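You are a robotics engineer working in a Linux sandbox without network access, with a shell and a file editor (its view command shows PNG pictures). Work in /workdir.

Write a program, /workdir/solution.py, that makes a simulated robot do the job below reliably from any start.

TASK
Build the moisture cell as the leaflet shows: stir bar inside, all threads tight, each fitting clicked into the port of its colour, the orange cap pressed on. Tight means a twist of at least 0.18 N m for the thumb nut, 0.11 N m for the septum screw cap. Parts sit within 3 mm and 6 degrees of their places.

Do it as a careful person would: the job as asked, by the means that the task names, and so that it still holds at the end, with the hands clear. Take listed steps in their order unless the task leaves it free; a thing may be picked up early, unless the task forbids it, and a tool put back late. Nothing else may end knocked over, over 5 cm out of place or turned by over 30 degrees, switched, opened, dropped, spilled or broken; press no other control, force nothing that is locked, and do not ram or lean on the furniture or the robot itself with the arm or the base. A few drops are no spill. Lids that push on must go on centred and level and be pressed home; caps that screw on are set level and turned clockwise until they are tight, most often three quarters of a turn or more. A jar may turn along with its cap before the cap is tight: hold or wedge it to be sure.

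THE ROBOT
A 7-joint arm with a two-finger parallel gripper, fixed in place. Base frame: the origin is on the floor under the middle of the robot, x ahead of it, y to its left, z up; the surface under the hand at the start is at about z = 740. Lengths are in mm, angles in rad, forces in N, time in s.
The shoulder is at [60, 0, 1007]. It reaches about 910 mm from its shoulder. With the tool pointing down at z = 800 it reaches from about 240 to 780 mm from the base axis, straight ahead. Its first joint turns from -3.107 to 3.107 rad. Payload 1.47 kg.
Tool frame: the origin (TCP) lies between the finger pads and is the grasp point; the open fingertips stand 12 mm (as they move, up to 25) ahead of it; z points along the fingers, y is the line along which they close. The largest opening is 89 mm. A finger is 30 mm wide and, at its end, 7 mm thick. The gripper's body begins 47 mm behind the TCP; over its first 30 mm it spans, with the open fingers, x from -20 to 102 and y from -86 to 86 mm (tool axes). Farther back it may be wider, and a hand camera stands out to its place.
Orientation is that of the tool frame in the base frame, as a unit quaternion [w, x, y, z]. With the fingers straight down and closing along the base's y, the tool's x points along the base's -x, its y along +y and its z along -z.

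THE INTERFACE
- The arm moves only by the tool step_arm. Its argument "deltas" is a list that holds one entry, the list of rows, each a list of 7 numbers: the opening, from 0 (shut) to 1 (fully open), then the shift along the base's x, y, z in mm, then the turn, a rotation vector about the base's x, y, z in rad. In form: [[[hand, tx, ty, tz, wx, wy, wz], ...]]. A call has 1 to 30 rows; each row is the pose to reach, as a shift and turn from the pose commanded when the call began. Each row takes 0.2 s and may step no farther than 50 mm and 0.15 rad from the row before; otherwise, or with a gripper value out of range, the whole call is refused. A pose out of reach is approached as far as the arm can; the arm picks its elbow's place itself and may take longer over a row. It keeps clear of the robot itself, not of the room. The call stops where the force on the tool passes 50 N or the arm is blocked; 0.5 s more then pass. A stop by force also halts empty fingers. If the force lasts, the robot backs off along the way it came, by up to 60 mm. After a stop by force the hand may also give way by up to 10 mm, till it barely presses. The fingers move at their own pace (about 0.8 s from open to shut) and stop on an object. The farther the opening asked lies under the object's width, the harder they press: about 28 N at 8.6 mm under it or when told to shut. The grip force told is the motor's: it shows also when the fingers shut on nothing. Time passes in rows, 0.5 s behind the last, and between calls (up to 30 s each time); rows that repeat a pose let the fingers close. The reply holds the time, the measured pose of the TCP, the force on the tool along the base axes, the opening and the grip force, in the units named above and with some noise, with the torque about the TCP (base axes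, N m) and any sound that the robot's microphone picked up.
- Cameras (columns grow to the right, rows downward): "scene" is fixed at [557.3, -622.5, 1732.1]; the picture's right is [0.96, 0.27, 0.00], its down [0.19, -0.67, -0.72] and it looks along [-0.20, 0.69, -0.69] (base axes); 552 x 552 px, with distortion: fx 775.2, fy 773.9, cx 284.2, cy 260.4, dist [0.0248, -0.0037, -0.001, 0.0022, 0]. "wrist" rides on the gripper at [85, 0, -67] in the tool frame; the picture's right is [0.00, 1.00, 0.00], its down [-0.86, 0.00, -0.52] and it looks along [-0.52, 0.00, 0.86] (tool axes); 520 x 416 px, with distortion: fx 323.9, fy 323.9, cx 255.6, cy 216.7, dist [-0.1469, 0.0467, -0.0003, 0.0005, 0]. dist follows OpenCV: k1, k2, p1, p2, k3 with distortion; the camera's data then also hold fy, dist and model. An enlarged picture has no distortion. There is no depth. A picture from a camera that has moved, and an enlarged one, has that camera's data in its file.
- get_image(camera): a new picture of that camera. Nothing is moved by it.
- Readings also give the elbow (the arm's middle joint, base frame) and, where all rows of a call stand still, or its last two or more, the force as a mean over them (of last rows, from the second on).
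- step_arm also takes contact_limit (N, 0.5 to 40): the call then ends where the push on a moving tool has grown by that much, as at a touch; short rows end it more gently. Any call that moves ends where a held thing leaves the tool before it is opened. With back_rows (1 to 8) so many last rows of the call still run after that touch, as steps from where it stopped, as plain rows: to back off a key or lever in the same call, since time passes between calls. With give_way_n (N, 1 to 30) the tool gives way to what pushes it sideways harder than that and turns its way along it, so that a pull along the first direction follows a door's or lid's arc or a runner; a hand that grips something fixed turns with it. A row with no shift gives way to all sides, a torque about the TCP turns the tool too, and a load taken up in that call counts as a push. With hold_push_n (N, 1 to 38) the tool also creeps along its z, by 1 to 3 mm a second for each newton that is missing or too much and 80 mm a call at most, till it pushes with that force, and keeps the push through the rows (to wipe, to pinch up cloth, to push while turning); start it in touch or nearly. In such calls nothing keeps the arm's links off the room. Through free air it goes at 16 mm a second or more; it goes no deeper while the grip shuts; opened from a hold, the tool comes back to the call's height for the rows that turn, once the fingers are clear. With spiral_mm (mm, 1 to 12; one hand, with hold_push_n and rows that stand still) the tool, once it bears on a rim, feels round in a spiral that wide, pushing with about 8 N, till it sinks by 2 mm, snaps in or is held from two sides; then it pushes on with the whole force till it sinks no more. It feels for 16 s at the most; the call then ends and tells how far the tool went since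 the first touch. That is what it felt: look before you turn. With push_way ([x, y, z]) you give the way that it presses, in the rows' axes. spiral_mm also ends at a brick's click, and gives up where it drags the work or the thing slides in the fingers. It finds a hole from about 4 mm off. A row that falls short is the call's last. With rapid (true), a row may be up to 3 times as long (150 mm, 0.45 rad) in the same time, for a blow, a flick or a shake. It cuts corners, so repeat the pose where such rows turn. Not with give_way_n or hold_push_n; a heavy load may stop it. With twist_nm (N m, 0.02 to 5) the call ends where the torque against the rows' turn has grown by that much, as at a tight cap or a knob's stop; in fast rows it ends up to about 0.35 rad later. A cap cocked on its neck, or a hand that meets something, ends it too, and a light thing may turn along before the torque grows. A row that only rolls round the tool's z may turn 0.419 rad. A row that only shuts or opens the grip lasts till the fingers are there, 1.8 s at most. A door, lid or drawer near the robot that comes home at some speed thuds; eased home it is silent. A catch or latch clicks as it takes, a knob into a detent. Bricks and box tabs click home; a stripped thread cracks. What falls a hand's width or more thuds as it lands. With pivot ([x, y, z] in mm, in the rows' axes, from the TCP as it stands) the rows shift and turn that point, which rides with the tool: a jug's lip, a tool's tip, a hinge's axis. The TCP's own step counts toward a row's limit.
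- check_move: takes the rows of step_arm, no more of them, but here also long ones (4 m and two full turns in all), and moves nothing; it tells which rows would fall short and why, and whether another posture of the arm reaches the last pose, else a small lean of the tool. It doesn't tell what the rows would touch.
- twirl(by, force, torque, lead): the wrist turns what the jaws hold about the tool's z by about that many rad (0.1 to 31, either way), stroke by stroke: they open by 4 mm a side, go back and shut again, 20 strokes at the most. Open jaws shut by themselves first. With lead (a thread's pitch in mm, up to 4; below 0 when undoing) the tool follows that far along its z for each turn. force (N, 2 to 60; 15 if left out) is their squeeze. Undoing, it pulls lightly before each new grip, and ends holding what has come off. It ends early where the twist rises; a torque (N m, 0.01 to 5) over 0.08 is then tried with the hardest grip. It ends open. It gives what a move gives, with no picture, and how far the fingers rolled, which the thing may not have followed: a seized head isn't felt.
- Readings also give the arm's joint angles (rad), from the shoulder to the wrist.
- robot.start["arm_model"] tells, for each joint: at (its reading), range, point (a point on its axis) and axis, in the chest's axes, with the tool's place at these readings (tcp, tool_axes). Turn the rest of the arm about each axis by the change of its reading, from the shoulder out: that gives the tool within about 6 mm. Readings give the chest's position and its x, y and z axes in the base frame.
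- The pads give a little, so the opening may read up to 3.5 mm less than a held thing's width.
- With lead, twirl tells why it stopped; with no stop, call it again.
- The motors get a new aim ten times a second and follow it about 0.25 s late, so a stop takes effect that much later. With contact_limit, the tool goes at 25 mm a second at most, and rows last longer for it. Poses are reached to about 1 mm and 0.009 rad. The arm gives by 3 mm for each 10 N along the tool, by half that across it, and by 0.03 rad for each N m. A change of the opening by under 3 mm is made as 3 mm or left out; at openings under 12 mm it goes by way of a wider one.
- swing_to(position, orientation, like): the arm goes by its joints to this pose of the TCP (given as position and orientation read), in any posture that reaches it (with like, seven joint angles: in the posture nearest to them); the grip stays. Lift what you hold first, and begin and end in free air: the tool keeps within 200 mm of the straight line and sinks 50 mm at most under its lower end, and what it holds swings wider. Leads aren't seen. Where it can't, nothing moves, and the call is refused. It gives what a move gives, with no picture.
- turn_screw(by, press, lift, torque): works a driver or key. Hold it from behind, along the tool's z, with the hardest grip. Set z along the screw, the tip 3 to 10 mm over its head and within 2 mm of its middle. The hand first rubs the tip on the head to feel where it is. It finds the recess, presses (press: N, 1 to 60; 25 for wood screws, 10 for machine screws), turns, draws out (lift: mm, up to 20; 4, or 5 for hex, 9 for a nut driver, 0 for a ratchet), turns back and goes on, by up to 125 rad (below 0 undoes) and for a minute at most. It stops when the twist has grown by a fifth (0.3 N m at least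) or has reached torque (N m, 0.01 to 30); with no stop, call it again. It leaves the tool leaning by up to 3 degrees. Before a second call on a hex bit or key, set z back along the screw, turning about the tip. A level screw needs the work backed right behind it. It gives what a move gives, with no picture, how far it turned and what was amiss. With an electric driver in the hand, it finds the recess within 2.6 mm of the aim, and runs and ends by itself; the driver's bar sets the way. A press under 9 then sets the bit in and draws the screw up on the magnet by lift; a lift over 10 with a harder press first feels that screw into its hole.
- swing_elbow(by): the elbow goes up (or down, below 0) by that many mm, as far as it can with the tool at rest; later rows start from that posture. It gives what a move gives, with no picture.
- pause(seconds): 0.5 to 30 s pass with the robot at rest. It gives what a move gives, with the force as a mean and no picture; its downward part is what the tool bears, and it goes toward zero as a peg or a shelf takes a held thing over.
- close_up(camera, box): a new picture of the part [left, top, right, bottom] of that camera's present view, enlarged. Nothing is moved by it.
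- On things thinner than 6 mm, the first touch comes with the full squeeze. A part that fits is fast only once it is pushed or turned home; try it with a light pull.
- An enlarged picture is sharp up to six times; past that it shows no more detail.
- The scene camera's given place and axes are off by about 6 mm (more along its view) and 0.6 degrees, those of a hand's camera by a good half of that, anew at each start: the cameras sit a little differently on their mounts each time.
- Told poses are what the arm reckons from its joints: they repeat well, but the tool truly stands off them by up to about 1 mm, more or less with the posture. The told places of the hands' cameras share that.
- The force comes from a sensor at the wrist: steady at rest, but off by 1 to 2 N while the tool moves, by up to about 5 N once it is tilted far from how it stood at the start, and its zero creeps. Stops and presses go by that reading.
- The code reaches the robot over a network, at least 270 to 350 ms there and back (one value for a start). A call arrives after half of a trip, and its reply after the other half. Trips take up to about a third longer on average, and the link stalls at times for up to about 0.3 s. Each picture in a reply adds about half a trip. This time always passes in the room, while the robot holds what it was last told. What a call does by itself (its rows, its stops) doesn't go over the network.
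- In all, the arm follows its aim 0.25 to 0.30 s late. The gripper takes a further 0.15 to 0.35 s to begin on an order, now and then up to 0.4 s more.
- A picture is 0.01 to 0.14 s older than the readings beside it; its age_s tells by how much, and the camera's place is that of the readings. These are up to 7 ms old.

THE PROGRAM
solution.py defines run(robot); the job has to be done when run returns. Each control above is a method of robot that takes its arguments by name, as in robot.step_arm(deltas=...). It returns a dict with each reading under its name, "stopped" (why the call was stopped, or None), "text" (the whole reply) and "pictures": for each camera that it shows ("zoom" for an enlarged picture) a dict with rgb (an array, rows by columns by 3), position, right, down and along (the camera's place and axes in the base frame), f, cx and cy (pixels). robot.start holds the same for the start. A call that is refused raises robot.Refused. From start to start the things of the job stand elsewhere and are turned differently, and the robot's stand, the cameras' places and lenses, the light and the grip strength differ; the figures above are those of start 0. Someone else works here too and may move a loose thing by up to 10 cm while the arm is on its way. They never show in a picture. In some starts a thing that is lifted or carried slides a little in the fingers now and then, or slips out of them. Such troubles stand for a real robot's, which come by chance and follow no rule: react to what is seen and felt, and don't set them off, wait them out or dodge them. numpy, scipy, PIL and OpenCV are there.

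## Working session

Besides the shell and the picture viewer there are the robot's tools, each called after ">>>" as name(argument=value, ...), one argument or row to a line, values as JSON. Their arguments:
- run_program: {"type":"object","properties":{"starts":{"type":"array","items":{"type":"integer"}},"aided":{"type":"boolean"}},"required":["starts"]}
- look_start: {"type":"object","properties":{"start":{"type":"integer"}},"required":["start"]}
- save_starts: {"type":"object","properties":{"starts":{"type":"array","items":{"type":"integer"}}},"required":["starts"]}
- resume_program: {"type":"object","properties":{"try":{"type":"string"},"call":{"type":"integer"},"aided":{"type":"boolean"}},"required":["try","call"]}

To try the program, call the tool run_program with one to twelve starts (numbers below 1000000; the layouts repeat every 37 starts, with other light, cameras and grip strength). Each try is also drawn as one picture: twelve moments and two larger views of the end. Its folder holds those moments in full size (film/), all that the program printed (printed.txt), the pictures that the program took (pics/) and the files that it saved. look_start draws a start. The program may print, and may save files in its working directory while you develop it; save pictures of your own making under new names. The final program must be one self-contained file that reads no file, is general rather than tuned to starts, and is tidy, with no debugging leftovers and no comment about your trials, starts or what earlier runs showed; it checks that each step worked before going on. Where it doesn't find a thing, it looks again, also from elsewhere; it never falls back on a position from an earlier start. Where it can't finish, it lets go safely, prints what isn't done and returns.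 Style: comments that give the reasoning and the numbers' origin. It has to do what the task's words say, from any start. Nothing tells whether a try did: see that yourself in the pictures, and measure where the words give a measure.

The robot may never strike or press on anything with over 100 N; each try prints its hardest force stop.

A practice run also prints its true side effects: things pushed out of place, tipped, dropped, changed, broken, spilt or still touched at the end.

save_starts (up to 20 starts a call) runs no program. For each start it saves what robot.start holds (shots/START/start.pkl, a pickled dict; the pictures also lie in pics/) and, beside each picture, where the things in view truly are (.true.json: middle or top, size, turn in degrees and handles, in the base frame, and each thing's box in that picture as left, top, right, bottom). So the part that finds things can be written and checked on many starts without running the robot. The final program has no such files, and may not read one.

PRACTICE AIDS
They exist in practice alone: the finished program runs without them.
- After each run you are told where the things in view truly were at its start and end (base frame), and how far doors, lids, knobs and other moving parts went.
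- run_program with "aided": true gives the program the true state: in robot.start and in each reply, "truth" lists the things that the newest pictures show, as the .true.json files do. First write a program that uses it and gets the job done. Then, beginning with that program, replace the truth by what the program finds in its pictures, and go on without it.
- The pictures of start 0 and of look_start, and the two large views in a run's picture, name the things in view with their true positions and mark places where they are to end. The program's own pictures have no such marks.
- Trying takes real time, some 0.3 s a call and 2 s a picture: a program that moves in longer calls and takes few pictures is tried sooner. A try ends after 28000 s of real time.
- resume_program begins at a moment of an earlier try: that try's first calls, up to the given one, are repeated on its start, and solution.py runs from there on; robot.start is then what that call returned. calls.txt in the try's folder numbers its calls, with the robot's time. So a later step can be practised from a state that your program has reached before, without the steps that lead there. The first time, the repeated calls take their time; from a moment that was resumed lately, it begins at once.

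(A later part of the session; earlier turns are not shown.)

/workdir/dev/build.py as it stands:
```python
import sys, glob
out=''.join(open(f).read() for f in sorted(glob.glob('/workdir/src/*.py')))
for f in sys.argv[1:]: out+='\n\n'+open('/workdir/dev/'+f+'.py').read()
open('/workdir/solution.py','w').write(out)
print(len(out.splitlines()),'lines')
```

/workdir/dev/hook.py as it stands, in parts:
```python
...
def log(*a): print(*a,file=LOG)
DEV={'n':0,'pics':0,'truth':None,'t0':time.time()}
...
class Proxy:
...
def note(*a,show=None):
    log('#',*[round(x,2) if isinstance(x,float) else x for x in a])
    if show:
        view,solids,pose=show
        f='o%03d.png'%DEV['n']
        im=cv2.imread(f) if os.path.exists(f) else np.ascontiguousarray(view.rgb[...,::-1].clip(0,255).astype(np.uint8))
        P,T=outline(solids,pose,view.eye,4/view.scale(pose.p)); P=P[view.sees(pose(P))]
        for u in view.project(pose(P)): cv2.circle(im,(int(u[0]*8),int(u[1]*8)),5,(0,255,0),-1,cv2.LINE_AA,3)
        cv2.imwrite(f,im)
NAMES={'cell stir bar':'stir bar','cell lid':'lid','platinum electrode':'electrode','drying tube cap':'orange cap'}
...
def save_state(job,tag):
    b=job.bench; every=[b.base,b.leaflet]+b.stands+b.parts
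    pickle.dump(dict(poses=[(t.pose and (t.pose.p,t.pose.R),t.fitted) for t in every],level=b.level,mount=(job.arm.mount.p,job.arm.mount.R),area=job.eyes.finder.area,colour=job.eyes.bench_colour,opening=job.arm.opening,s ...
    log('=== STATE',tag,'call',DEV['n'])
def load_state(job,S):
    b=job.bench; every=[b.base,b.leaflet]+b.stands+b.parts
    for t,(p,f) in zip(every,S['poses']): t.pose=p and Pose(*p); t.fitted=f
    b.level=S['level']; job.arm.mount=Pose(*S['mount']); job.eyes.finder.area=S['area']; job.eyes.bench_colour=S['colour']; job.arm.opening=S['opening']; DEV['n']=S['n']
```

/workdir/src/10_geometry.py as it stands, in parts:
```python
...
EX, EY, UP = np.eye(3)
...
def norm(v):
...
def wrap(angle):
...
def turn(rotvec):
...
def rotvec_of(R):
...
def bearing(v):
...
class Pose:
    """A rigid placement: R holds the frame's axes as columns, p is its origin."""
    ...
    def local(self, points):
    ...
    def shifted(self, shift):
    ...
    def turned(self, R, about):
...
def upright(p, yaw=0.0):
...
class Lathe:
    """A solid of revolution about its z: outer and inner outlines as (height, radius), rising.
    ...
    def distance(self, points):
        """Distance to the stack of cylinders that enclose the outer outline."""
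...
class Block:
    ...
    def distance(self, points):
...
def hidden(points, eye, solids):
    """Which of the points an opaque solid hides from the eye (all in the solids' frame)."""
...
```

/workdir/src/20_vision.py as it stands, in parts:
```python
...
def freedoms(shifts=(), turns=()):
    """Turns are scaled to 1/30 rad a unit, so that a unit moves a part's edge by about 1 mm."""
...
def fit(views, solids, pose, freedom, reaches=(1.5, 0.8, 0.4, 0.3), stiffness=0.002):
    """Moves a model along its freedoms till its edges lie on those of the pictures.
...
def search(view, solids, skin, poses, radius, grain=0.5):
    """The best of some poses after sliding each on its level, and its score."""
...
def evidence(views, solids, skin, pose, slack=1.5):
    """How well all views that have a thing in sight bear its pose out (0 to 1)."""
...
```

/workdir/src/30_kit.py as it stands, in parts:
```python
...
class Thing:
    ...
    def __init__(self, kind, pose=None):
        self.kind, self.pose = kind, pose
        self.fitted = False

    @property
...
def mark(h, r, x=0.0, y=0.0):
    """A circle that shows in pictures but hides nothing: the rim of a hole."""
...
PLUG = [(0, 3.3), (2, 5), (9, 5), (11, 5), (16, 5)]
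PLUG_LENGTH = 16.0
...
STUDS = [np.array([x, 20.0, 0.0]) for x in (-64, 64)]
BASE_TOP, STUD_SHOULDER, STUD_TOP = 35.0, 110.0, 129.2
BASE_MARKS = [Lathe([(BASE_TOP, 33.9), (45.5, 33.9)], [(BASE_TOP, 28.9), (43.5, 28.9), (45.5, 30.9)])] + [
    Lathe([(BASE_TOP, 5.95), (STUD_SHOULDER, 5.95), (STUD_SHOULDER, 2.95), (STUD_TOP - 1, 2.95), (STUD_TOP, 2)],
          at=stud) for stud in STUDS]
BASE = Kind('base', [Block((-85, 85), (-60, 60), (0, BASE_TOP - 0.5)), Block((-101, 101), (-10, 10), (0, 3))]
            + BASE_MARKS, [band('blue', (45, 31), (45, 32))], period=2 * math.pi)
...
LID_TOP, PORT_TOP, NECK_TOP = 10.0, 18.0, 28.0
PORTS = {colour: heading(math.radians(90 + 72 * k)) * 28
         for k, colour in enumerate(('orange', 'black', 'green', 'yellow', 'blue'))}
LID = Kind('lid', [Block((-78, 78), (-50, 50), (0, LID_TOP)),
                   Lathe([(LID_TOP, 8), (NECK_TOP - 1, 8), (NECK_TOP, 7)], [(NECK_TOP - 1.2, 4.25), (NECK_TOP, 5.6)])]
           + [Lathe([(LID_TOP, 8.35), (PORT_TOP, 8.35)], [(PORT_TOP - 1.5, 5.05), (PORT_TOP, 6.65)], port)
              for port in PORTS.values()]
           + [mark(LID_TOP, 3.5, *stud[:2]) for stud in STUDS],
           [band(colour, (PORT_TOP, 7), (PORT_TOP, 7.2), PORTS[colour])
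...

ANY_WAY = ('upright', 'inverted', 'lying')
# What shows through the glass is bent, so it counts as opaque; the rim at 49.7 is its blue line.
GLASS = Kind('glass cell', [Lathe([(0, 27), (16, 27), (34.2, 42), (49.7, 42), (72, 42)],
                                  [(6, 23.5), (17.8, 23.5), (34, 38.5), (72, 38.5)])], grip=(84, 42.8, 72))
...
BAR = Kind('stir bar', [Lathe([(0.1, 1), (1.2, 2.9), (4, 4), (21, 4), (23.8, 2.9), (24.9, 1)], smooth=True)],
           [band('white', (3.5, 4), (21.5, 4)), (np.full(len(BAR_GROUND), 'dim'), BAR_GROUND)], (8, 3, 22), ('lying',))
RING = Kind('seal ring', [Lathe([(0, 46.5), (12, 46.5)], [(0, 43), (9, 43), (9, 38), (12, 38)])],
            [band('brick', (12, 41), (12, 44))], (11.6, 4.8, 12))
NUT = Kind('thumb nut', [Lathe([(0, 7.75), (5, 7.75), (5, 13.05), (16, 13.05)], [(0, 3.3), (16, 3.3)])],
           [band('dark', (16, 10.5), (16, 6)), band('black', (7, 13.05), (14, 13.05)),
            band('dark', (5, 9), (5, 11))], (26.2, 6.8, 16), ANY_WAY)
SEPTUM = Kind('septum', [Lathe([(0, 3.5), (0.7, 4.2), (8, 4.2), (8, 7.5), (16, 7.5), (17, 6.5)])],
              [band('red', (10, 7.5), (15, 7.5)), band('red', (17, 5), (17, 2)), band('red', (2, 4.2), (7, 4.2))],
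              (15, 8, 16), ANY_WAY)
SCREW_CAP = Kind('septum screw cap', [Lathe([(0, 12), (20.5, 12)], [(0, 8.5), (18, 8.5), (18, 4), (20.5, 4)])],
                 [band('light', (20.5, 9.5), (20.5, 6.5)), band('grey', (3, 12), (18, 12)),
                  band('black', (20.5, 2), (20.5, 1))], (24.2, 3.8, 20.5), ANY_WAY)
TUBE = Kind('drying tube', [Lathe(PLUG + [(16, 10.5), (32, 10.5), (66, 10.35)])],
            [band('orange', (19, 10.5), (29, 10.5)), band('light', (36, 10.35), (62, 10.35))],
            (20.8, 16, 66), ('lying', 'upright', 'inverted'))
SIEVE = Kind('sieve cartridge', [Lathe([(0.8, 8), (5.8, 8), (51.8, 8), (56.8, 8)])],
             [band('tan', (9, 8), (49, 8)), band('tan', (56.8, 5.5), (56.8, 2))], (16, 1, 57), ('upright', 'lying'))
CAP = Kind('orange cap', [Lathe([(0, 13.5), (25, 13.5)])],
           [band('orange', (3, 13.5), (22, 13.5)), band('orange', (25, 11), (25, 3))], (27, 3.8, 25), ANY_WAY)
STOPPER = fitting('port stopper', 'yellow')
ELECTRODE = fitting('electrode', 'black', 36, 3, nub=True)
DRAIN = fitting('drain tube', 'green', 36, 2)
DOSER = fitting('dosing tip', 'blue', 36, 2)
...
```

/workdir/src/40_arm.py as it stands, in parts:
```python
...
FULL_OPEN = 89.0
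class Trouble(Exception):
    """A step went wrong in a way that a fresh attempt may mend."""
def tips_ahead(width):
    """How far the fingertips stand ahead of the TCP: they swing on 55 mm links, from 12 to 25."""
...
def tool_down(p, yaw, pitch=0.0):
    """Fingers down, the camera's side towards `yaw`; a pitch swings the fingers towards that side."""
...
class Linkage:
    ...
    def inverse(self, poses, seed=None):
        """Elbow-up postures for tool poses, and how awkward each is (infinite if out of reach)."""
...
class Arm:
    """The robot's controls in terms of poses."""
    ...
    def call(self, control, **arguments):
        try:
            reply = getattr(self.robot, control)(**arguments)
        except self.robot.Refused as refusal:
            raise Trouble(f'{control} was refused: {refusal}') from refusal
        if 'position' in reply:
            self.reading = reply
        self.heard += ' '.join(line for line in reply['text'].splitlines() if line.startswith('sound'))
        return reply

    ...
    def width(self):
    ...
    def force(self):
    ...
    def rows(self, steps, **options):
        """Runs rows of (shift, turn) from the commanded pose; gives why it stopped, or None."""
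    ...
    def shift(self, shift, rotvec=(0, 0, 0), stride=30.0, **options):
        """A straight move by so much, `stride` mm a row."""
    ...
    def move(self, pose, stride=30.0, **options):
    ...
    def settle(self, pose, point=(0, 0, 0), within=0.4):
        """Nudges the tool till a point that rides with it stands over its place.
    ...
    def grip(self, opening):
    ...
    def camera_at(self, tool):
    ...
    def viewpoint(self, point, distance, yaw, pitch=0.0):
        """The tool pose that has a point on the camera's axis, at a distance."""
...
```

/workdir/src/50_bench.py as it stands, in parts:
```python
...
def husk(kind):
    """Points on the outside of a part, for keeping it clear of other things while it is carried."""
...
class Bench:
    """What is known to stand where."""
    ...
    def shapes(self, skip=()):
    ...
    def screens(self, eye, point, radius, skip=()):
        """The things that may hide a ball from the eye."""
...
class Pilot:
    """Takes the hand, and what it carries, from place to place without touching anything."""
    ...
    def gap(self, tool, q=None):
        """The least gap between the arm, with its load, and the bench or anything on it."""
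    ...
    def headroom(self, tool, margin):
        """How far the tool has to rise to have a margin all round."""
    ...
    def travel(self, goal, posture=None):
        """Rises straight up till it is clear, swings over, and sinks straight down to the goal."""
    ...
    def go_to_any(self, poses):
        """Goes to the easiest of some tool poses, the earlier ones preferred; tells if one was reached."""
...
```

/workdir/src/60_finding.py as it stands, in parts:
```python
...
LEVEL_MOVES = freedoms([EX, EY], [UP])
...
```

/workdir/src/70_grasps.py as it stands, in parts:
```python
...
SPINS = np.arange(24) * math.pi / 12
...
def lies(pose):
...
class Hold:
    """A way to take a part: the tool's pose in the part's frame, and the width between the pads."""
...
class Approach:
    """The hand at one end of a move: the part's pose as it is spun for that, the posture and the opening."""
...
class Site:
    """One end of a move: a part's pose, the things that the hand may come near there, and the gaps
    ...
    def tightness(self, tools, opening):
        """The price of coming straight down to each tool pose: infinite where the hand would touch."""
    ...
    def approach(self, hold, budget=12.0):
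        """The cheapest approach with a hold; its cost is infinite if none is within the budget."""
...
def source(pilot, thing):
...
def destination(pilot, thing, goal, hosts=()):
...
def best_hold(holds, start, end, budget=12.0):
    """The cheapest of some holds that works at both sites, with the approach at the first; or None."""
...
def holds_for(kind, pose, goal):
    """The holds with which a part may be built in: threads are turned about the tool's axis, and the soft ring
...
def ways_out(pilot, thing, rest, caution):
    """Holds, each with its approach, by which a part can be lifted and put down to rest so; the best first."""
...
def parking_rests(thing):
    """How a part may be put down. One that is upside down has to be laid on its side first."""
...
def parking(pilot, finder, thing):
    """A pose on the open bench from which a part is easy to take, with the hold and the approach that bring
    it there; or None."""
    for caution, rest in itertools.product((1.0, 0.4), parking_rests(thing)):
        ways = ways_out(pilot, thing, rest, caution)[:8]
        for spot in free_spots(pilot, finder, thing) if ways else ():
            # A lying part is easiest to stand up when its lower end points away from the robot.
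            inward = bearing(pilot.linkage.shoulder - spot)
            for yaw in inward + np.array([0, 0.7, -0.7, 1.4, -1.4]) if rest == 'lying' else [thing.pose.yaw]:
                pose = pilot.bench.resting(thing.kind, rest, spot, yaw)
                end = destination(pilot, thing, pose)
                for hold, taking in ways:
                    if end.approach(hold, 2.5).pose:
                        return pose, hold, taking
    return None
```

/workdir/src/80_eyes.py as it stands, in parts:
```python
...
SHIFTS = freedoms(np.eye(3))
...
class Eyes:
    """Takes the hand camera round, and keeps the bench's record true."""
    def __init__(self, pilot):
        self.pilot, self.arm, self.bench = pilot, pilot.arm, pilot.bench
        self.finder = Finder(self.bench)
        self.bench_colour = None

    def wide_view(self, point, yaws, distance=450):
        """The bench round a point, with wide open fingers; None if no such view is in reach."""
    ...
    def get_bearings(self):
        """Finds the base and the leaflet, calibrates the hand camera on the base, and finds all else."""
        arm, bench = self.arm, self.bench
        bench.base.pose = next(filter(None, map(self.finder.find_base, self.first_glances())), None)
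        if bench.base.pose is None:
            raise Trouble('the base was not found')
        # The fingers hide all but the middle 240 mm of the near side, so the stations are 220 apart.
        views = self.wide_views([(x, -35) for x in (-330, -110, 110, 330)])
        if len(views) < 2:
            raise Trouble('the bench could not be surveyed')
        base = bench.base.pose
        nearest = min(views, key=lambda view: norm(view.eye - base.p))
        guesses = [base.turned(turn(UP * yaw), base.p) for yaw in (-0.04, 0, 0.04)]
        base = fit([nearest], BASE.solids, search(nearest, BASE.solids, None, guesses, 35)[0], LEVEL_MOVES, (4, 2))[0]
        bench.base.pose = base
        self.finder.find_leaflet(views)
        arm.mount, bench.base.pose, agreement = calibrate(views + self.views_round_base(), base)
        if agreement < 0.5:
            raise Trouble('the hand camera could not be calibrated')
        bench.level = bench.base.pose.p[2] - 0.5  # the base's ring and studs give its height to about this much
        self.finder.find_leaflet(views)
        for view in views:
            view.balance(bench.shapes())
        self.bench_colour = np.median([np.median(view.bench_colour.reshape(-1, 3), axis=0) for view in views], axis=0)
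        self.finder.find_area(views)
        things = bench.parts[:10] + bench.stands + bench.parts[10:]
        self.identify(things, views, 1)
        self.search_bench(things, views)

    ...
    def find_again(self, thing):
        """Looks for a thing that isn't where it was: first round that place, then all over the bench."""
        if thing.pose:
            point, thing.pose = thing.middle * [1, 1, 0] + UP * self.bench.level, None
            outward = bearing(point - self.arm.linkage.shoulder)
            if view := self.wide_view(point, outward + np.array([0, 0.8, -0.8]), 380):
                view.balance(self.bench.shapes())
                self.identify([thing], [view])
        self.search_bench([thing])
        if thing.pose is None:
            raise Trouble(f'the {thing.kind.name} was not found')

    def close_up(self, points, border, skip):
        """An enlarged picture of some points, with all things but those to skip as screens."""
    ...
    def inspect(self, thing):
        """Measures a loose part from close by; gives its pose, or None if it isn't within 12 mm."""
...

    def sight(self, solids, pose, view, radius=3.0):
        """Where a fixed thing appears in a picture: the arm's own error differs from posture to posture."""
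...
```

View /workdir/v/a.png

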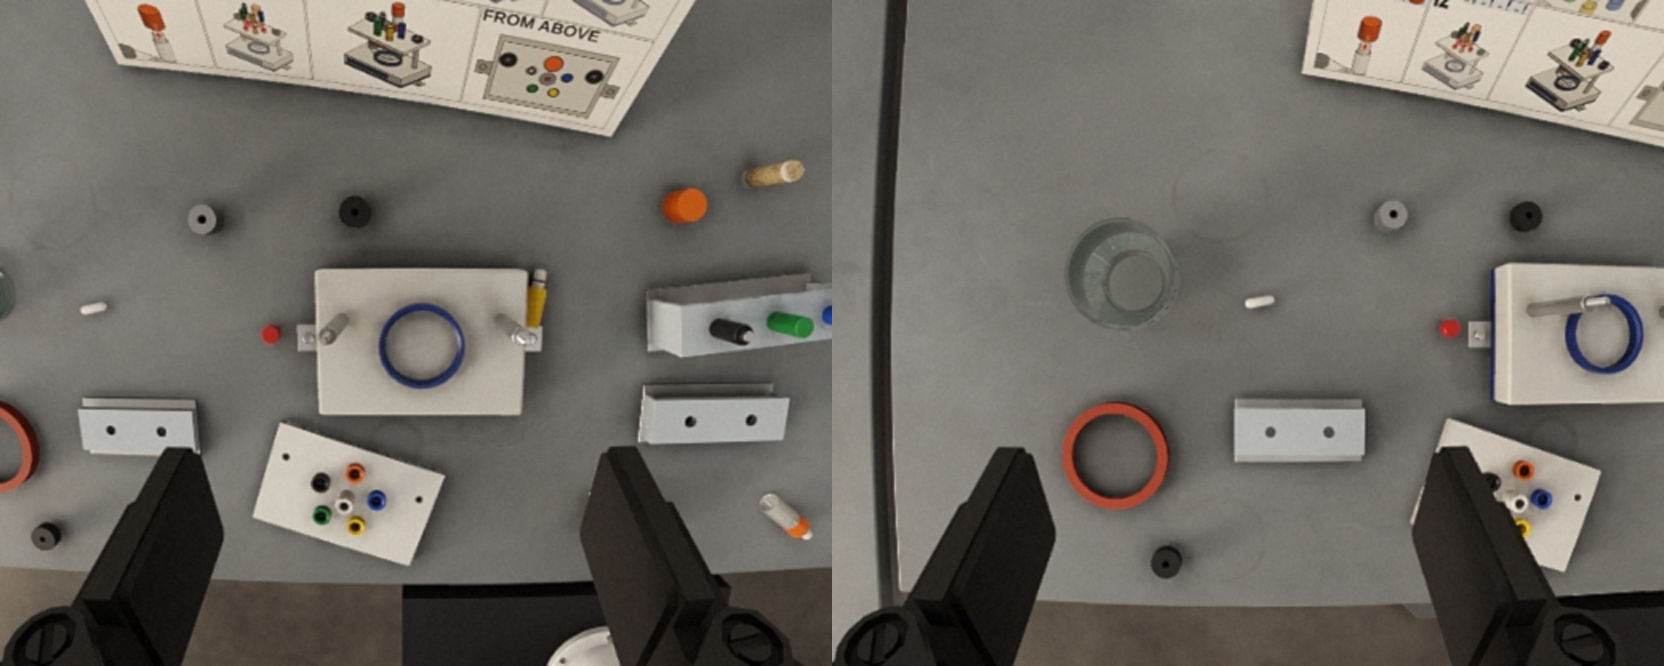

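```bash
cd /workdir; cp -r src /tmp/src_011; python - <<'EOF'
import re
def sub(f,a,b,n=1):
    s=open(f).read(); assert s.count(a)>=1,(f,a); open(f,'w').write(s.replace(a,b) if n==0 else s.replace(a,b,n))
sub('src/40_arm.py',"line.startswith('sound')","line.startswith('heard')")
sub('src/30_kit.py',"Lathe(PLUG + [(16, 10.5), (32, 10.5), (66, 10.35)])],","Lathe(PLUG + [(16, 10.5), (32, 10.5), (66, 10.35)]), mark(66, 8.55)],")
sub('src/30_kit.py',"        self.kind, self.pose = kind, pose\n        self.fitted = False\n","        self.kind, self.pose = kind, pose\n")
s=open('src/80_eyes.py').read()
i=s.index('    def sight(')
s=s[:i]+'''    def sight(self, host, view):
        """How far from its recorded place a fixed thing appears: the arm's own error differs from posture
        to posture, by about 0.5 mm. Nought if the picture doesn't tell."""
        solids = BASE_MARKS if host.kind is BASE else host.kind.solids
        found, _ = search(view, solids, None, [host.pose], 2.0, 0.3)
        found, share = fit([view], solids, found, SHIFTS, (1.0, 0.6, 0.4, 0.3), (1, 1, 10))
        drift = (found.p - host.pose.p) * [1, 1, 0]
        note('sight', host.kind.name, found.p - host.pose.p, share, show=(view, solids, found))
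        return drift if share > 0.45 and norm(drift) < 2.5 else np.zeros(3)

    def in_hand(self, view):
        """The carried part's pose in tool axes as a picture shows it, and how well its edges fit.

        The pads keep it in their middle plane, so it can slide and swing in that but hardly otherwise."""
        kind, tool = self.pilot.carried.kind, view.tool
        x, y, z = tool.R.T
        pose, moves = tool * self.pilot.seat, freedoms([x, y, z], [x, y, z])
        firm = 0.3 if kind in (LID, RING) else 20
        fits = []
        for slide, swing in itertools.product((0, 3, 7), (0, 0.1, -0.1)):
            guess = pose.turned(turn(y * swing), tool(UP * 15)).shifted(-UP * slide)
            found, share = fit([view], kind.solids, guess, moves, (2, 1.2, 0.7, 0.4, 0.3), (0.3, 1, 0.3, firm, 0.3, firm))
            fits.append((share - 0.008 * slide - 0.2 * abs(swing), found))
        share, pose = max(fits, key=lambda pair: pair[0])
        note('in hand', (tool.inverse() * pose).p - self.pilot.seat.p,
             rotvec_of((tool.inverse() * pose).R @ self.pilot.seat.R.T), share, show=(view, kind.solids, pose))
        return tool.inverse() * pose, share

    def stations_round(self, thing, pose):
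        """Stays where it is, then goes to look at a part on the cell from two more sides."""
        yield
        arm, middle, points = self.arm, pose(thing.kind.middle), pose(husk(thing.kind))
        used = [bearing(arm.camera_at(arm.pose).p - middle)]

        def covered(tool):
            eye = arm.camera_at(tool).p
            return np.mean(np.any([hidden(place.local(points), place.local(eye), solids)
                                   for solids, place in self.bench.shapes((thing,))], axis=0))

        for _ in range(2):
            yaws = [yaw for yaw in SPINS[::2] if all(abs(wrap(yaw - other)) > 0.7 for other in used)]
            if self.pilot.go_to_any(sorted((arm.viewpoint(middle, 215, yaw, -0.15) for yaw in yaws), key=covered)):
                used.append(arm.pose.yaw)
                yield

    def on_cell(self, thing, goal, host):
        """The pose in which a part stands at or over its place, from where the hand is; None if it isn't seen."""
        kind = thing.kind
        # The drying tube is clear, so the sieve shows through it.
        skip = (thing, host) if kind is SIEVE else (thing,)
        view = self.close_up(goal(husk(kind)), 20, (thing, host))
        view.screens.append((kind.solids, goal))
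        goal = goal.shifted(self.sight(host, view))
        view.screens = self.bench.screens(view.eye, goal(kind.middle), norm(kind.hull.half) + 15, skip)
        # One picture hardly tells height from distance, but the small parts have next to no sideways play.
        sideways = 1 if kind in (GLASS, RING, LID) else 30
        poses = [fit([view], kind.solids, goal.shifted(UP * height), SHIFTS, (1.5, 0.8, 0.4, 0.3),
                     (sideways, sideways, 0.01))[0] for height in (0, 3, 6, 9, 13)]
        scores = [evidence([view], kind.solids, kind.skin, pose, 0.4) for pose in poses]
        pose = poses[int(np.argmax(scores))]
        note('on cell', kind.name, pose.p - goal.p, np.array(scores), show=(view, kind.solids, pose))
        return pose if max(scores) > 0.2 else None

    def bar_in_glass(self, glass):
        """Looks straight down into the glass; gives the pose of the stir bar on its floor, or None."""
        arm, floor = self.arm, glass.pose(UP * (GLASS_FLOOR + BAR.radius))
        for yaw in arm.pose.yaw + np.array([0, 1.6, -1.6]):
            if self.pilot.go_to_any([arm.viewpoint(floor, 250, yaw + aside, 0.54) for aside in (0, 0.5, -0.5, 1, -1)]):
                view = self.close_up(floor[None], 32, (glass,))
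                view.screens = []
                poses = [upright(floor, spin) * Pose(-EX * BAR.middle[2], turn(EY * math.pi / 2)) for spin in SPINS[:12]]
                pose, _ = search(view, BAR.solids, None, poses, 18)
                pose, share = fit([view], BAR.solids, pose, LEVEL_MOVES)
                note('bar', pose(BAR.middle) - floor, share, evidence([view], BAR.solids, None, pose, 0.4),
                     show=(view, BAR.solids, pose))
                if share > 0.5:
                    return pose
        return None
'''
open('src/80_eyes.py','w').write(s)
sub('src/30_kit.py',"ANY_WAY = (","GLASS_FLOOR = 3.5\nANY_WAY = (")
EOF
cat > src/85_hands.py <<'EOF'


# ---------------------------------------------------------------- handling

class Hands:
    """Takes parts up, brings them to their places, and presses and screws them home."""

    def __init__(self, eyes):
        self.eyes, self.pilot, self.arm, self.bench = eyes, eyes.pilot, eyes.arm, eyes.bench
        self.hold, self.origin = None, None  # how the carried part is held, and the approach that took it

    @property
    def load(self):
        """The pose of the carried part."""
        return self.arm.pose * self.pilot.seat

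    @property
    def holding(self):
        """The pads give by up to 3.5 mm; empty fingers go on to the opening asked, 8 mm or more under the width."""
        return self.arm.width > self.hold.width - 4.5

    def check_hold(self):
        if not self.holding:
            raise Trouble(f'the {self.pilot.carried.kind.name} slipped out of the fingers')

    def feel_down(self, distance, limit=4.0, stride=5.0):
        """Sinks till it has gone so far or the push has grown by the limit; gives how much was left to go."""
        end = self.arm.pose.p[2] - distance
        self.arm.shift(-UP * distance, stride=stride, contact_limit=limit)
        return self.arm.pose.p[2] - end

    def push(self, distance, force):
        """Pushes down over a distance with up to a force, and takes the load off again.

        Arm and pads yield a millimetre for each 2 N or so, and the rows allow for that."""
        arm, resting = self.arm, self.arm.force[2]
        way = distance + force / 1.6
        if not arm.shift(-UP * way, stride=max(1.2, way / 29.5), contact_limit=force):
            arm.shift(UP * max(arm.force[2] - resting, 0) / 2.2)

    def feel_round(self, force):
        """Finds an opening on whose rim the carried part has caught."""
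        self.arm.rows(np.zeros((2, 6)), hold_push_n=force, spiral_mm=3, push_way=[0, 0, -1])

    def take(self, thing, hold, taking):
        """Grasps a part after a close look at it. If it has moved, records that and tells so with False."""
        arm, pilot = self.arm, self.pilot
        thing.pose = taking.pose
        arm.grip(taking.opening)
        tool = thing.pose * hold.tool
        above = tool.shifted(UP * pilot.headroom(tool, 10))
        lookouts = [above.shifted(-tool.axis * back) for back in (30, 15, 0)]
        postures, awkward = arm.linkage.inverse(lookouts, taking.posture)
        k = next((k for k in (0, 1) if awkward[k] < np.inf and pilot.gap(lookouts[k], postures[k]) > 8), 2)
        pilot.travel(lookouts[k], postures[k])
        pose = self.eyes.inspect(thing)
        if pose is None:
            self.eyes.find_again(thing)
            return False
        moved = np.linalg.norm(pose(husk(thing.kind)) - thing.pose(husk(thing.kind)), axis=1).max()
        thing.pose, tool = pose, pose * hold.tool
        if moved > 4 or (moved > 1.2 and np.isinf(source(pilot, thing).tightness([tool], taking.opening)[0])):
            return False
        self.origin = Approach(pose, taking.posture, taking.opening)
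        self.close_on(thing, hold, tool, above.p[2] - tool.p[2])
        return True

    def close_on(self, thing, hold, tool, height):
        """Comes down from a height to a tool pose, and shuts the fingers on the part there."""
        arm, tip = self.arm, UP * tips_ahead(hold.width)
        arm.move(tool.shifted(UP * height))
        arm.settle(tool.shifted(UP * height), tip, 0.7)
        left = self.feel_down(arm.pose.p[2] - tool.p[2])
        if left > 2.5:
            raise Trouble(f'the fingers met something on their way to the {thing.kind.name}')
        arm.settle(tool.shifted(UP * max(left, 0)), tip, 0.7)
        arm.grip(max(hold.width - 10, 0) if hold.width > 22 else 0)
        if not -4.5 < arm.width - hold.width < 2:
            arm.grip(self.origin.opening)
            raise Trouble(f'the fingers did not close on the {thing.kind.name}')
        # Shutting has drawn the part into the middle between the pads.
        seat = arm.pose.inverse() * thing.pose
        anchor = hold.tool(tip)
        self.pilot.carried, self.pilot.seat, self.hold = thing, seat.shifted(-EY * seat(anchor)[1]), hold
        thing.pose = None

    def carry(self, placing, height, host=None):
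        """Carries the part to a height over the pose that an approach gives, and looks how it sits in the
        fingers. Gives that pose as the same picture has it, so that the camera's errors cancel."""
        pilot, kind = self.pilot, self.pilot.carried.kind
        tool = (placing.pose * pilot.seat.inverse()).shifted(UP * height)
        (posture,), _ = self.arm.linkage.inverse([tool], placing.posture)
        pilot.travel(tool, posture)
        self.check_hold()
        view = self.eyes.close_up(np.vstack([self.load(husk(kind)), placing.pose(husk(kind))]), 15, (host,))
        seat, share = self.eyes.in_hand(view)
        if share > 0.45:
            # A swing of under 0.025 rad is within the fit's scatter.
            swung = norm(rotvec_of(seat.R @ pilot.seat.R.T)) > 0.025 or kind is LID
            pilot.seat = seat if swung else pilot.seat.shifted(seat(kind.middle) - pilot.seat(kind.middle))
        if host is None or kind is LID:  # the lid hides the studs
            return placing.pose
        view.screens.append((kind.solids, self.load))
        return placing.pose.shifted(self.eyes.sight(host, view))

    def aim(self, goal, height, point=(0, 0, 0)):
        """Brings a point of the carried part exactly over its goal."""
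        tool = goal.shifted(UP * height) * self.pilot.seat.inverse()
        if self.arm.move(tool, 15):
            raise Trouble(f'the hand was stopped with the {self.pilot.carried.kind.name} in it')
        self.arm.settle(tool, self.pilot.seat(point), 0.3)

    def left(self, goal):
        """How far the carried part still stands over its goal."""
        self.check_hold()
        return self.load.p[2] - goal.p[2]

    def let_go(self, opening, pose):
        """Opens the fingers on a part that then rests in a pose, and rises clear of it."""
        thing, self.pilot.carried = self.pilot.carried, None
        thing.pose = pose
        self.arm.grip(opening)
        self.rise()

    def rise(self):
        if self.arm.shift(UP * max(40, self.pilot.headroom(self.arm.pose, 24))):
            raise Trouble('the hand met something on its way up')

    def set_down(self, placing):
        """Sets the carried part on the bench or into the rack."""
        entry = self.pilot.carried.kind.grip[1] * (placing.pose.p[2] > self.bench.level + 3 and not lies(placing.pose))
        self.carry(placing, entry + 25)
        self.aim(placing.pose, entry + 6)
        self.feel_down(entry + 9, stride=2.5)
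        self.let_go(placing.opening, placing.pose)

    def press(self, thing, pose):
        """Presses a part home from above with the shut fingertips: harder than the pads' friction would allow."""
        arm, kind = self.arm, thing.kind
        site = Site(self.pilot, kind, pose, (thing,), (0,))
        tips = UP * (kind.height + tips_ahead(0))
        holds = [Hold(tool_down(tips + EX * aside, 0), 0, 0) for aside in (0, 4, -4, 7, -7)]
        hold, coming = next(((hold, coming) for hold in holds if (coming := site.approach(hold)).pose), (None, None))
        if hold is None:
            raise Trouble(f'there is no room to press on the {kind.name}')
        arm.grip(0)
        above = (coming.pose * hold.tool).shifted(UP * 16)
        self.pilot.travel(above, arm.linkage.inverse([above], coming.posture)[0][0])
        arm.settle(above, UP * tips_ahead(0), 0.7)
        left = self.feel_down(19, stride=2.5) - 3
        # The stop comes a little late, which brings the 40 N that can be asked up to the 45 N of the stiffest fits.
        self.push(max(left, 0) + 4, 40)
        note('pressed', left, arm.pose.p[2] - above.p[2] + 16, arm.heard)
        self.rise()

    def twirl(self, angle, lead, torque):
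        """Turns a threaded part clockwise; gives how far, and whether the twist rose to the torque."""
        reply = self.arm.call('twirl', by=angle, force=15, torque=torque, lead=lead)
        self.arm.opening = self.arm.width + 0.3
        return abs(reply['fingers rolled']), 'torque asked' in (reply['stopped'] or '')
EOF
cat > src/90_build.py <<'EOF'


# ---------------------------------------------------------------- the leaflet's steps

class Step:
    """A part, its seat in the frame of the thing that takes it, and how far it travels inside that thing.

    thread: pitch in mm and the twist to ask for in N m. snaps: it clicks home under a push."""

    def __init__(self, thing, host, seat, entry, thread=None, snaps=False):
        self.thing, self.host, self.seat, self.entry = thing, host, seat, entry
        self.thread, self.snaps = thread, snaps
        self.inserted = False  # the part stands at or over its seat, with the hand off it
        self.fast = False  # it has been heard to click, or felt to be tight

    @property
    def goal(self):
        return self.host.pose * self.seat


def leaflet_steps(bench):
    base, part = bench.base, bench.part
    glass, lid, tube = part(GLASS), part(LID), part(TUBE)
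    nuts = [thing for thing in bench.parts if thing.kind is NUT]

    def plug(kind, colour):
        length = kind.grip[1]
        return Step(part(kind), lid, Pose(PORTS[colour] + UP * (PORT_TOP - length)), length, snaps=True)

    # The twists are 1.4 times those that count as tight, to allow for the sensor and the pads' give.
    return [Step(glass, base, Pose(UP * (BASE_TOP - BASE_SINK)), 10.5),
            # The fingers reach no deeper into the glass than to 26 mm over its foot.
            Step(part(BAR), glass, Pose([-BAR.middle[2], 0, 26], turn(EY * math.pi / 2)), 50),
            Step(part(RING), glass, Pose(UP * (GLASS.height - 9)), 9),
            Step(lid, base, Pose(UP * (STUD_SHOULDER - BASE_SINK)), 19.5),
            *(Step(nut, base, Pose(stud + UP * (STUD_SHOULDER + LID_TOP - BASE_SINK)), 9.5, (1.0, 0.25))
              for nut, stud in zip(nuts, STUDS)),
            Step(part(SEPTUM), lid, Pose(UP * (NECK_TOP - 8)), 8),
            Step(part(SCREW_CAP), lid, Pose(UP * (NECK_TOP - 9)), 18, (2.0, 0.16)),
            plug(TUBE, 'orange'),
            Step(part(SIEVE), tube, Pose(UP * 18), 48),
            Step(part(CAP), tube, Pose(UP * 53), 23, snaps=True),
            plug(DOSER, 'blue'), plug(ELECTRODE, 'black'), plug(STOPPER, 'yellow'), plug(DRAIN, 'green')]


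class Build:
    """Goes through the steps, checks each, and mends what goes wrong."""

    def __init__(self, robot):
        self.arm = Arm(robot)
        self.bench = Bench(self.arm.linkage.shoulder)
        self.pilot = Pilot(self.arm, self.bench)
        self.eyes = Eyes(self.pilot)
        self.hands = Hands(self.eyes)
        self.to_do = leaflet_steps(self.bench)

    def build(self):
        self.persist(self.eyes.get_bearings, 3)
        while self.to_do:
            step = self.to_do[0]
            if step.thing.kind in (GLASS, LID):
                self.clear_site()
            self.persist(lambda: self.carry_out(step), 7)
            self.to_do.pop(0)
            note('DONE', step.thing.kind.name)

    def persist(self, action, attempts):
        """Tries an action till it goes through, each time with an empty hand."""
        for left in reversed(range(attempts)):
            try:
                self.empty_hand()
                return action()
            except Trouble as trouble:
                if not left:
                    raise
                print(f'Trying again: {trouble}.')
                note('TROUBLE', trouble)

    def empty_hand(self):
        """Puts a part that is still held back where it came from, or notes where it was lost."""
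        hands, thing = self.hands, self.pilot.carried
        if thing:
            self.arm.grip(self.arm.opening)
            if hands.holding:
                hands.set_down(hands.origin)
            else:
                pose, self.pilot.carried = hands.load, None
                self.eyes.lost[thing] = pose(thing.kind.middle)

    def clear_site(self):
        """Moves away the parts that the hand could no longer get at when their turn comes."""
        bench, poses, hemmed_in = self.bench, {step.thing: step.thing.pose for step in self.to_do}, []
        for step in self.to_do:
            thing = step.thing
            if (thing.pose and step is not self.to_do[0] and BASE.hull.distance(bench.base.pose.local(thing.middle)) < 110
                    and thing.kind.rests[0] != 'racked' and thing.kind.radius < 20
                    and not any(ways_out(self.pilot, thing, rest, 1.0) for rest in parking_rests(thing))):
                hemmed_in.append(thing)
            thing.pose = step.goal
        for thing, pose in poses.items():
            thing.pose = pose
        for thing in hemmed_in:
            # What can't be moved now is tried again in its turn.
            with contextlib.suppress(Trouble):
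                self.persist(lambda: self.park(thing), 2)

    def park(self, thing):
        """Moves a part to the open bench."""
        note('park', thing.kind.name)
        for _ in range(3):
            if thing.pose is None:
                self.eyes.find_again(thing)
            plan = parking(self.pilot, self.eyes.finder, thing)
            if plan is None:
                raise Trouble(f'the fingers can not get at the {thing.kind.name}')
            if self.hands.take(thing, *plan[1:]):
                return self.hands.set_down(plan[0])
        raise Trouble(f'the {thing.kind.name} was never where it had been seen')

    def fetch(self, step):
        """Takes a part in a hold with which it can be built in, by way of the open bench if need be."""
        thing, kind = step.thing, step.thing.kind
        # The fingers go inside the glass, with the bar and with the ring.
        end = destination(self.pilot, thing, step.goal, (step.host,) if step.host.kind is GLASS else ())
        for _ in range(5):
            if thing.pose is None:
                self.eyes.find_again(thing)
            plan = best_hold(holds_for(kind, thing.pose, step.goal), source(self.pilot, thing), end)
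            note('plan', kind.name, plan and (plan[0].cost, plan[1].cost, plan[0].tool.axis, plan[0].tool(UP * tips_ahead(plan[0].width))))
            if plan is None:
                self.park(thing)
            elif self.hands.take(thing, *plan):
                return end.approach(plan[0])
        raise Trouble(f'the {kind.name} could not be taken')

    def carry_out(self, step):
        thing = step.thing
        # A part that slipped out over its place may have fallen into it.
        if thing in self.eyes.lost and norm((self.eyes.lost[thing] - step.goal(thing.kind.middle))[:2]) < 30:
            self.look_at(step)
        if not step.inserted:
            self.insert(step)
        if step.thread and not step.fast:
            self.tighten(step)
        if step.snaps and not step.fast:
            self.arm.heard = ''
            self.hands.press(thing, step.goal)
            step.fast = bool(self.arm.heard)
        height = self.look_at(step)
        if height is None:
            raise Trouble(f'the {thing.kind.name} is not at its place')
        if height > 2.5:
            step.inserted = step.fast = False
            raise Trouble(f'the {thing.kind.name} stands {height:.0f} mm over its seat')

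    def look_at(self, step):
        """Looks for a part at its place and records what is seen; gives its height over its seat, or None."""
        thing, goal, eyes = step.thing, step.goal, self.eyes
        thing.pose, heights = goal, []
        if thing.kind is BAR:
            thing.pose = eyes.bar_in_glass(step.host)
            heights = [0.0] if thing.pose else []
        else:
            # Bad news is believed only when further looks bear it out.
            for _ in eyes.stations_round(thing, goal):
                if pose := eyes.on_cell(thing, goal, step.host):
                    heights.append(pose.p[2] - goal.p[2])
                    if heights[-1] < 2:
                        break
            if heights and min(heights) > 2.5:
                thing.pose = goal.shifted(UP * min(heights))
        step.inserted = bool(heights)
        if heights:
            eyes.lost.pop(thing, None)
        else:
            thing.pose, step.fast = None, False
            eyes.lost.setdefault(thing, goal(thing.kind.middle))
        return min(heights, default=None)

    def insert(self, step):
        """Brings a part to its place and takes it as far home as the hold allows."""
        hands, kind = self.hands, step.thing.kind
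        placing = self.fetch(step)
        self.arm.heard, step.fast = '', False
        for _ in range(3):
            goal = hands.carry(placing, step.entry + 15, step.host)
            if self.lower(step, goal):
                break
        else:
            raise Trouble(f'the {kind.name} does not go in')
        if step.thread:
            self.start_thread(step, goal)
        else:
            step.fast = step.snaps and bool(self.arm.heard)
            step.inserted = True
            hands.let_go(placing.opening, step.goal)

    def lower(self, step, goal):
        """Lowers the carried part into its place; tells whether it went in."""
        hands, kind, entry = self.hands, step.thing.kind, step.entry
        hands.aim(goal, entry + 3)
        if kind is BAR:
            return hands.feel_down(hands.left(goal)) < 15
        if step.snaps and entry > 30:
            # A thin tail goes in first, with room to spare; it is the plug that needs the aim.
            if hands.feel_down(hands.left(goal) - PLUG_LENGTH - 3) > 3:
                return False
            hands.aim(goal, PLUG_LENGTH + 3, UP * (entry - PLUG_LENGTH))
        hands.feel_down(hands.left(goal) + 2, stride=2.5 if entry < 30 or step.snaps else 3.5)
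        note('touch', hands.left(goal), self.arm.force)
        # Threads begin 6 mm over the seat; a click's ramp lies in the last 9 mm.
        enough = 7.8 if step.thread else 9.0 if step.snaps else 2.0
        if not step.thread and (step.snaps or hands.left(goal) > 1):
            # On a rim nothing is gained by force; past it, 24 N is what the pads' friction bears.
            on_rim = hands.left(goal) > min(entry, PLUG_LENGTH if step.snaps else entry) - 1.2
            if not on_rim:
                hands.push(hands.left(goal), 24 if step.snaps else 8)
                note('pushed', hands.left(goal), self.arm.force, self.arm.heard)
        if hands.left(goal) > enough:
            hands.feel_round(20 if step.snaps else 8)
            note('spiral', hands.left(goal), self.arm.force, self.arm.heard)
        return hands.left(goal) <= enough

    def start_thread(self, step, goal):
        """Gives a nut or cap its first turn with the grip that brought it, so that it can't tip on its thread."""
        left, (pitch, torque) = self.hands.left(goal), step.thread
        step.thing.pose, self.pilot.carried, step.inserted = goal, None, True
        rolled, _ = self.hands.twirl(2 * math.pi, pitch, torque)
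        self.run_down(step, goal, left - rolled * pitch / (2 * math.pi))

    def run_down(self, step, goal, left):
        """Turns a threaded part that stands between the open fingers, `left` mm over its seat, till it is tight."""
        arm, kind, (pitch, torque) = self.arm, step.thing.kind, step.thread
        for _ in range(5):
            # The part may have slid in the fingers on its way, so each round begins with the pads well down on it.
            tips = kind.grip[1] + 1.5 + max(left, 0)
            arm.settle(Pose(goal(UP * (tips + tips_ahead(kind.grip[0]))), arm.pose.R), within=0.6)
            rolled, step.fast = self.hands.twirl(20, pitch, torque)
            left -= rolled * pitch / (2 * math.pi)
            note('twirled', left, step.fast)
            if step.fast:
                break
        self.hands.rise()
        if not step.fast:
            raise Trouble(f'the {kind.name} did not get tight')

    def tighten(self, step):
        """Comes back to a threaded part that stands on its thread."""
        arm, kind, goal = self.arm, step.thing.kind, step.goal
        left = self.look_at(step)
        if left is None:
            raise Trouble(f'the {kind.name} is not at its place')
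        hold = holds_for(kind, goal, goal)[0]
        coming = destination(self.pilot, step.thing, goal).approach(hold)
        if coming.pose is None:
            raise Trouble(f'there is no room to turn the {kind.name}')
        arm.grip(coming.opening)
        above = (coming.pose * hold.tool).shifted(UP * (max(left, 0) + 25))
        self.pilot.travel(above, arm.linkage.inverse([above], coming.posture)[0][0])
        if self.hands.feel_down(25) > 2.5:
            raise Trouble(f'the fingers met something on their way to the {kind.name}')
        self.run_down(step, goal, left)

    def withdraw(self):
        """Leaves the hand empty, open and well above the bench."""
        for _ in range(2):
            with contextlib.suppress(Trouble):
                self.empty_hand()
        with contextlib.suppress(Trouble):
            self.arm.shift(UP * self.pilot.headroom(self.arm.pose, 39))
            if not self.pilot.carried:
                self.arm.grip(FULL_OPEN)


def run(robot):
    build = Build(robot)
    try:
        build.build()
        print('The moisture cell is built.')
    except Trouble as trouble:
        print(f'Stopped: {trouble}. Not done: ' + ', '.join(step.thing.kind.name for step in build.to_do) + '.')
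    build.withdraw()
EOF
python - <<'EOF'
def sub(f,a,b,n=1):
    s=open(f).read(); assert s.count(a)>=1,(f,a); open(f,'w').write(s.replace(a,b,n))
sub('/workdir/src/30_kit.py',"BASE_MARKS = [","BASE_SINK = 0.5  # a fit of the ring and the studs puts the base this much higher than a touch does\nBASE_MARKS = [")
sub('/workdir/src/30_kit.py',"(0, BASE_TOP - 0.5)","(0, BASE_TOP - BASE_SINK)")
sub('/workdir/src/80_eyes.py',"bench.base.pose.p[2] - 0.5  # the base's ring and studs give its height to about this much","bench.base.pose.p[2] - BASE_SINK")
sub('/workdir/src/80_eyes.py',"        self.bench_colour = None\n","        self.bench_colour = None\n        self.lost = {}  # for each part whose place is unknown, the point where it was last\n")
sub('/workdir/src/80_eyes.py','''        if thing.pose:
            point, thing.pose = thing.middle * [1, 1, 0] + UP * self.bench.level, None
''','''        point, thing.pose = thing.middle if thing.pose else self.lost.pop(thing, None), None
        if point is not None:
            point = point * [1, 1, 0] + UP * self.bench.level
''')
sub('/workdir/src/70_grasps.py','''    """A pose on the open bench from which a part is easy to take, with the hold and the approach that bring
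    it there; or None."""''','''    """The approach to a pose on the open bench from which a part is easy to take, with the hold and the
    approach that lift it from where it is; or None."""''')
sub('/workdir/src/70_grasps.py','''                    if end.approach(hold, 2.5).pose:
                        return pose, hold, taking''','''                    if (placing := end.approach(hold, 2.5)).pose:
                        return placing, hold, taking''')
EOF
grep -n "bar\b" runs/011_start10/log.txt | head -3; sed -n '/^73 /,/STATE bar/p' runs/011_start10/log.txt | cut -c1-200
```

```text
44:# find stir bar 0.48
82:plan stir bar (np.float64(0.7718421052631579), np.float64(4.507004618582098e-09), array([-1.,  0., -0.]), array([-2.,  0., 12.]))
90:# inspect stir bar [ 0.23 -0.5   0.  ] 0.83 0.58
73 close_up None
# sight [-1.4 -3.4  0. ] 0.37
truth [(array([-1.51, -4.56, 43.04]), 90, 43.0)] [-0.15  0.05 60.8 ]
74 step_arm (1, array([ 0.2,  0. ,  0. , 10. ,  0. ,  0. ,  0. ]), {}) t 135.0 p [479.1, 267.4, 883.1] F [0.0, 0.0, -0.1] T [-0.02, 0.0, 0.0] w 17.5 0.1 2.9s
=== STATE bar call 74
```

```bash
cd /workdir; sed -i 's/GLASS_FLOOR = 3.5/GLASS_FLOOR = 4.0/' src/30_kit.py
python - <<'EOF'
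s=open('/workdir/dev/hook.py').read()
s=s.replace("poses=[(t.pose and (t.pose.p,t.pose.R),t.fitted) for t in every]","poses=[(t.pose and (t.pose.p,t.pose.R),0) for t in every],todo=len(job.to_do)")
s=s.replace("t.pose=p and Pose(*p); t.fitted=f","t.pose=p and Pose(*p)")
s=s.replace("    log('#',*[round","    if a[0]=='DONE': done_hook(a[1])\n    log('#',*[round")
open('/workdir/dev/hook.py','w').write(s)
EOF
cat > dev/y1.py <<'EOF'
SKIP=(); RESUME=None
def done_hook(name):
    j=DEV['job']
    if DEV['truth']: log('truth',[(t['name'],j.bench.base.pose.local(t['centre']),t['tilt']) for t in DEV['truth'] if NAMES.get(t['name'],t['name'])==name])
    save_state(j,'%02d'%(15-len(j.to_do)))
_gb=Eyes.get_bearings
def _gb2(self):
    if not RESUME: _gb(self); self.arm.shift(UP*1); save_state(DEV['job'],'00')
Eyes.get_bearings=_gb2
_co=Build.carry_out
def _co2(self,step):
    if step.thing.kind not in SKIP: _co(self,step)
Build.carry_out=_co2
_bi=Build.__init__
def _bi2(self,robot):
    S=RESUME and pickle.load(open('/workdir/runs/%s.pkl'%RESUME,'rb'))
    DEV['start']=S['start'] if S else robot.start; DEV['job']=self
    _bi(self,Proxy(robot,DEV['start']))
    if S:
        load_state(self,S); self.to_do=self.to_do[15-S['todo']:]
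        if 'position' in robot.start: self.arm.reading=robot.start
        else: self.arm.call('pause',seconds=0.5); DEV['n']=S['n']+1
Build.__init__=_bi2
_run=run
def run(robot):
    try: _run(robot)
    except Exception:
        log(traceback.format_exc()); raise
    log('END',time.time()-DEV['t0'])
EOF
cat > dev/y2.py <<'EOF'
SKIP=(NUT,)
EOF
python dev/build.py hook y1 y2; python -m pyflakes solution.py 2>&1 | head; python -c "
exec(open('solution.py').read().split('# ---- development hooks')[0]); print('ok')"
```

```text
2146 lines
python3.13: No module named pyflakes
ok
```

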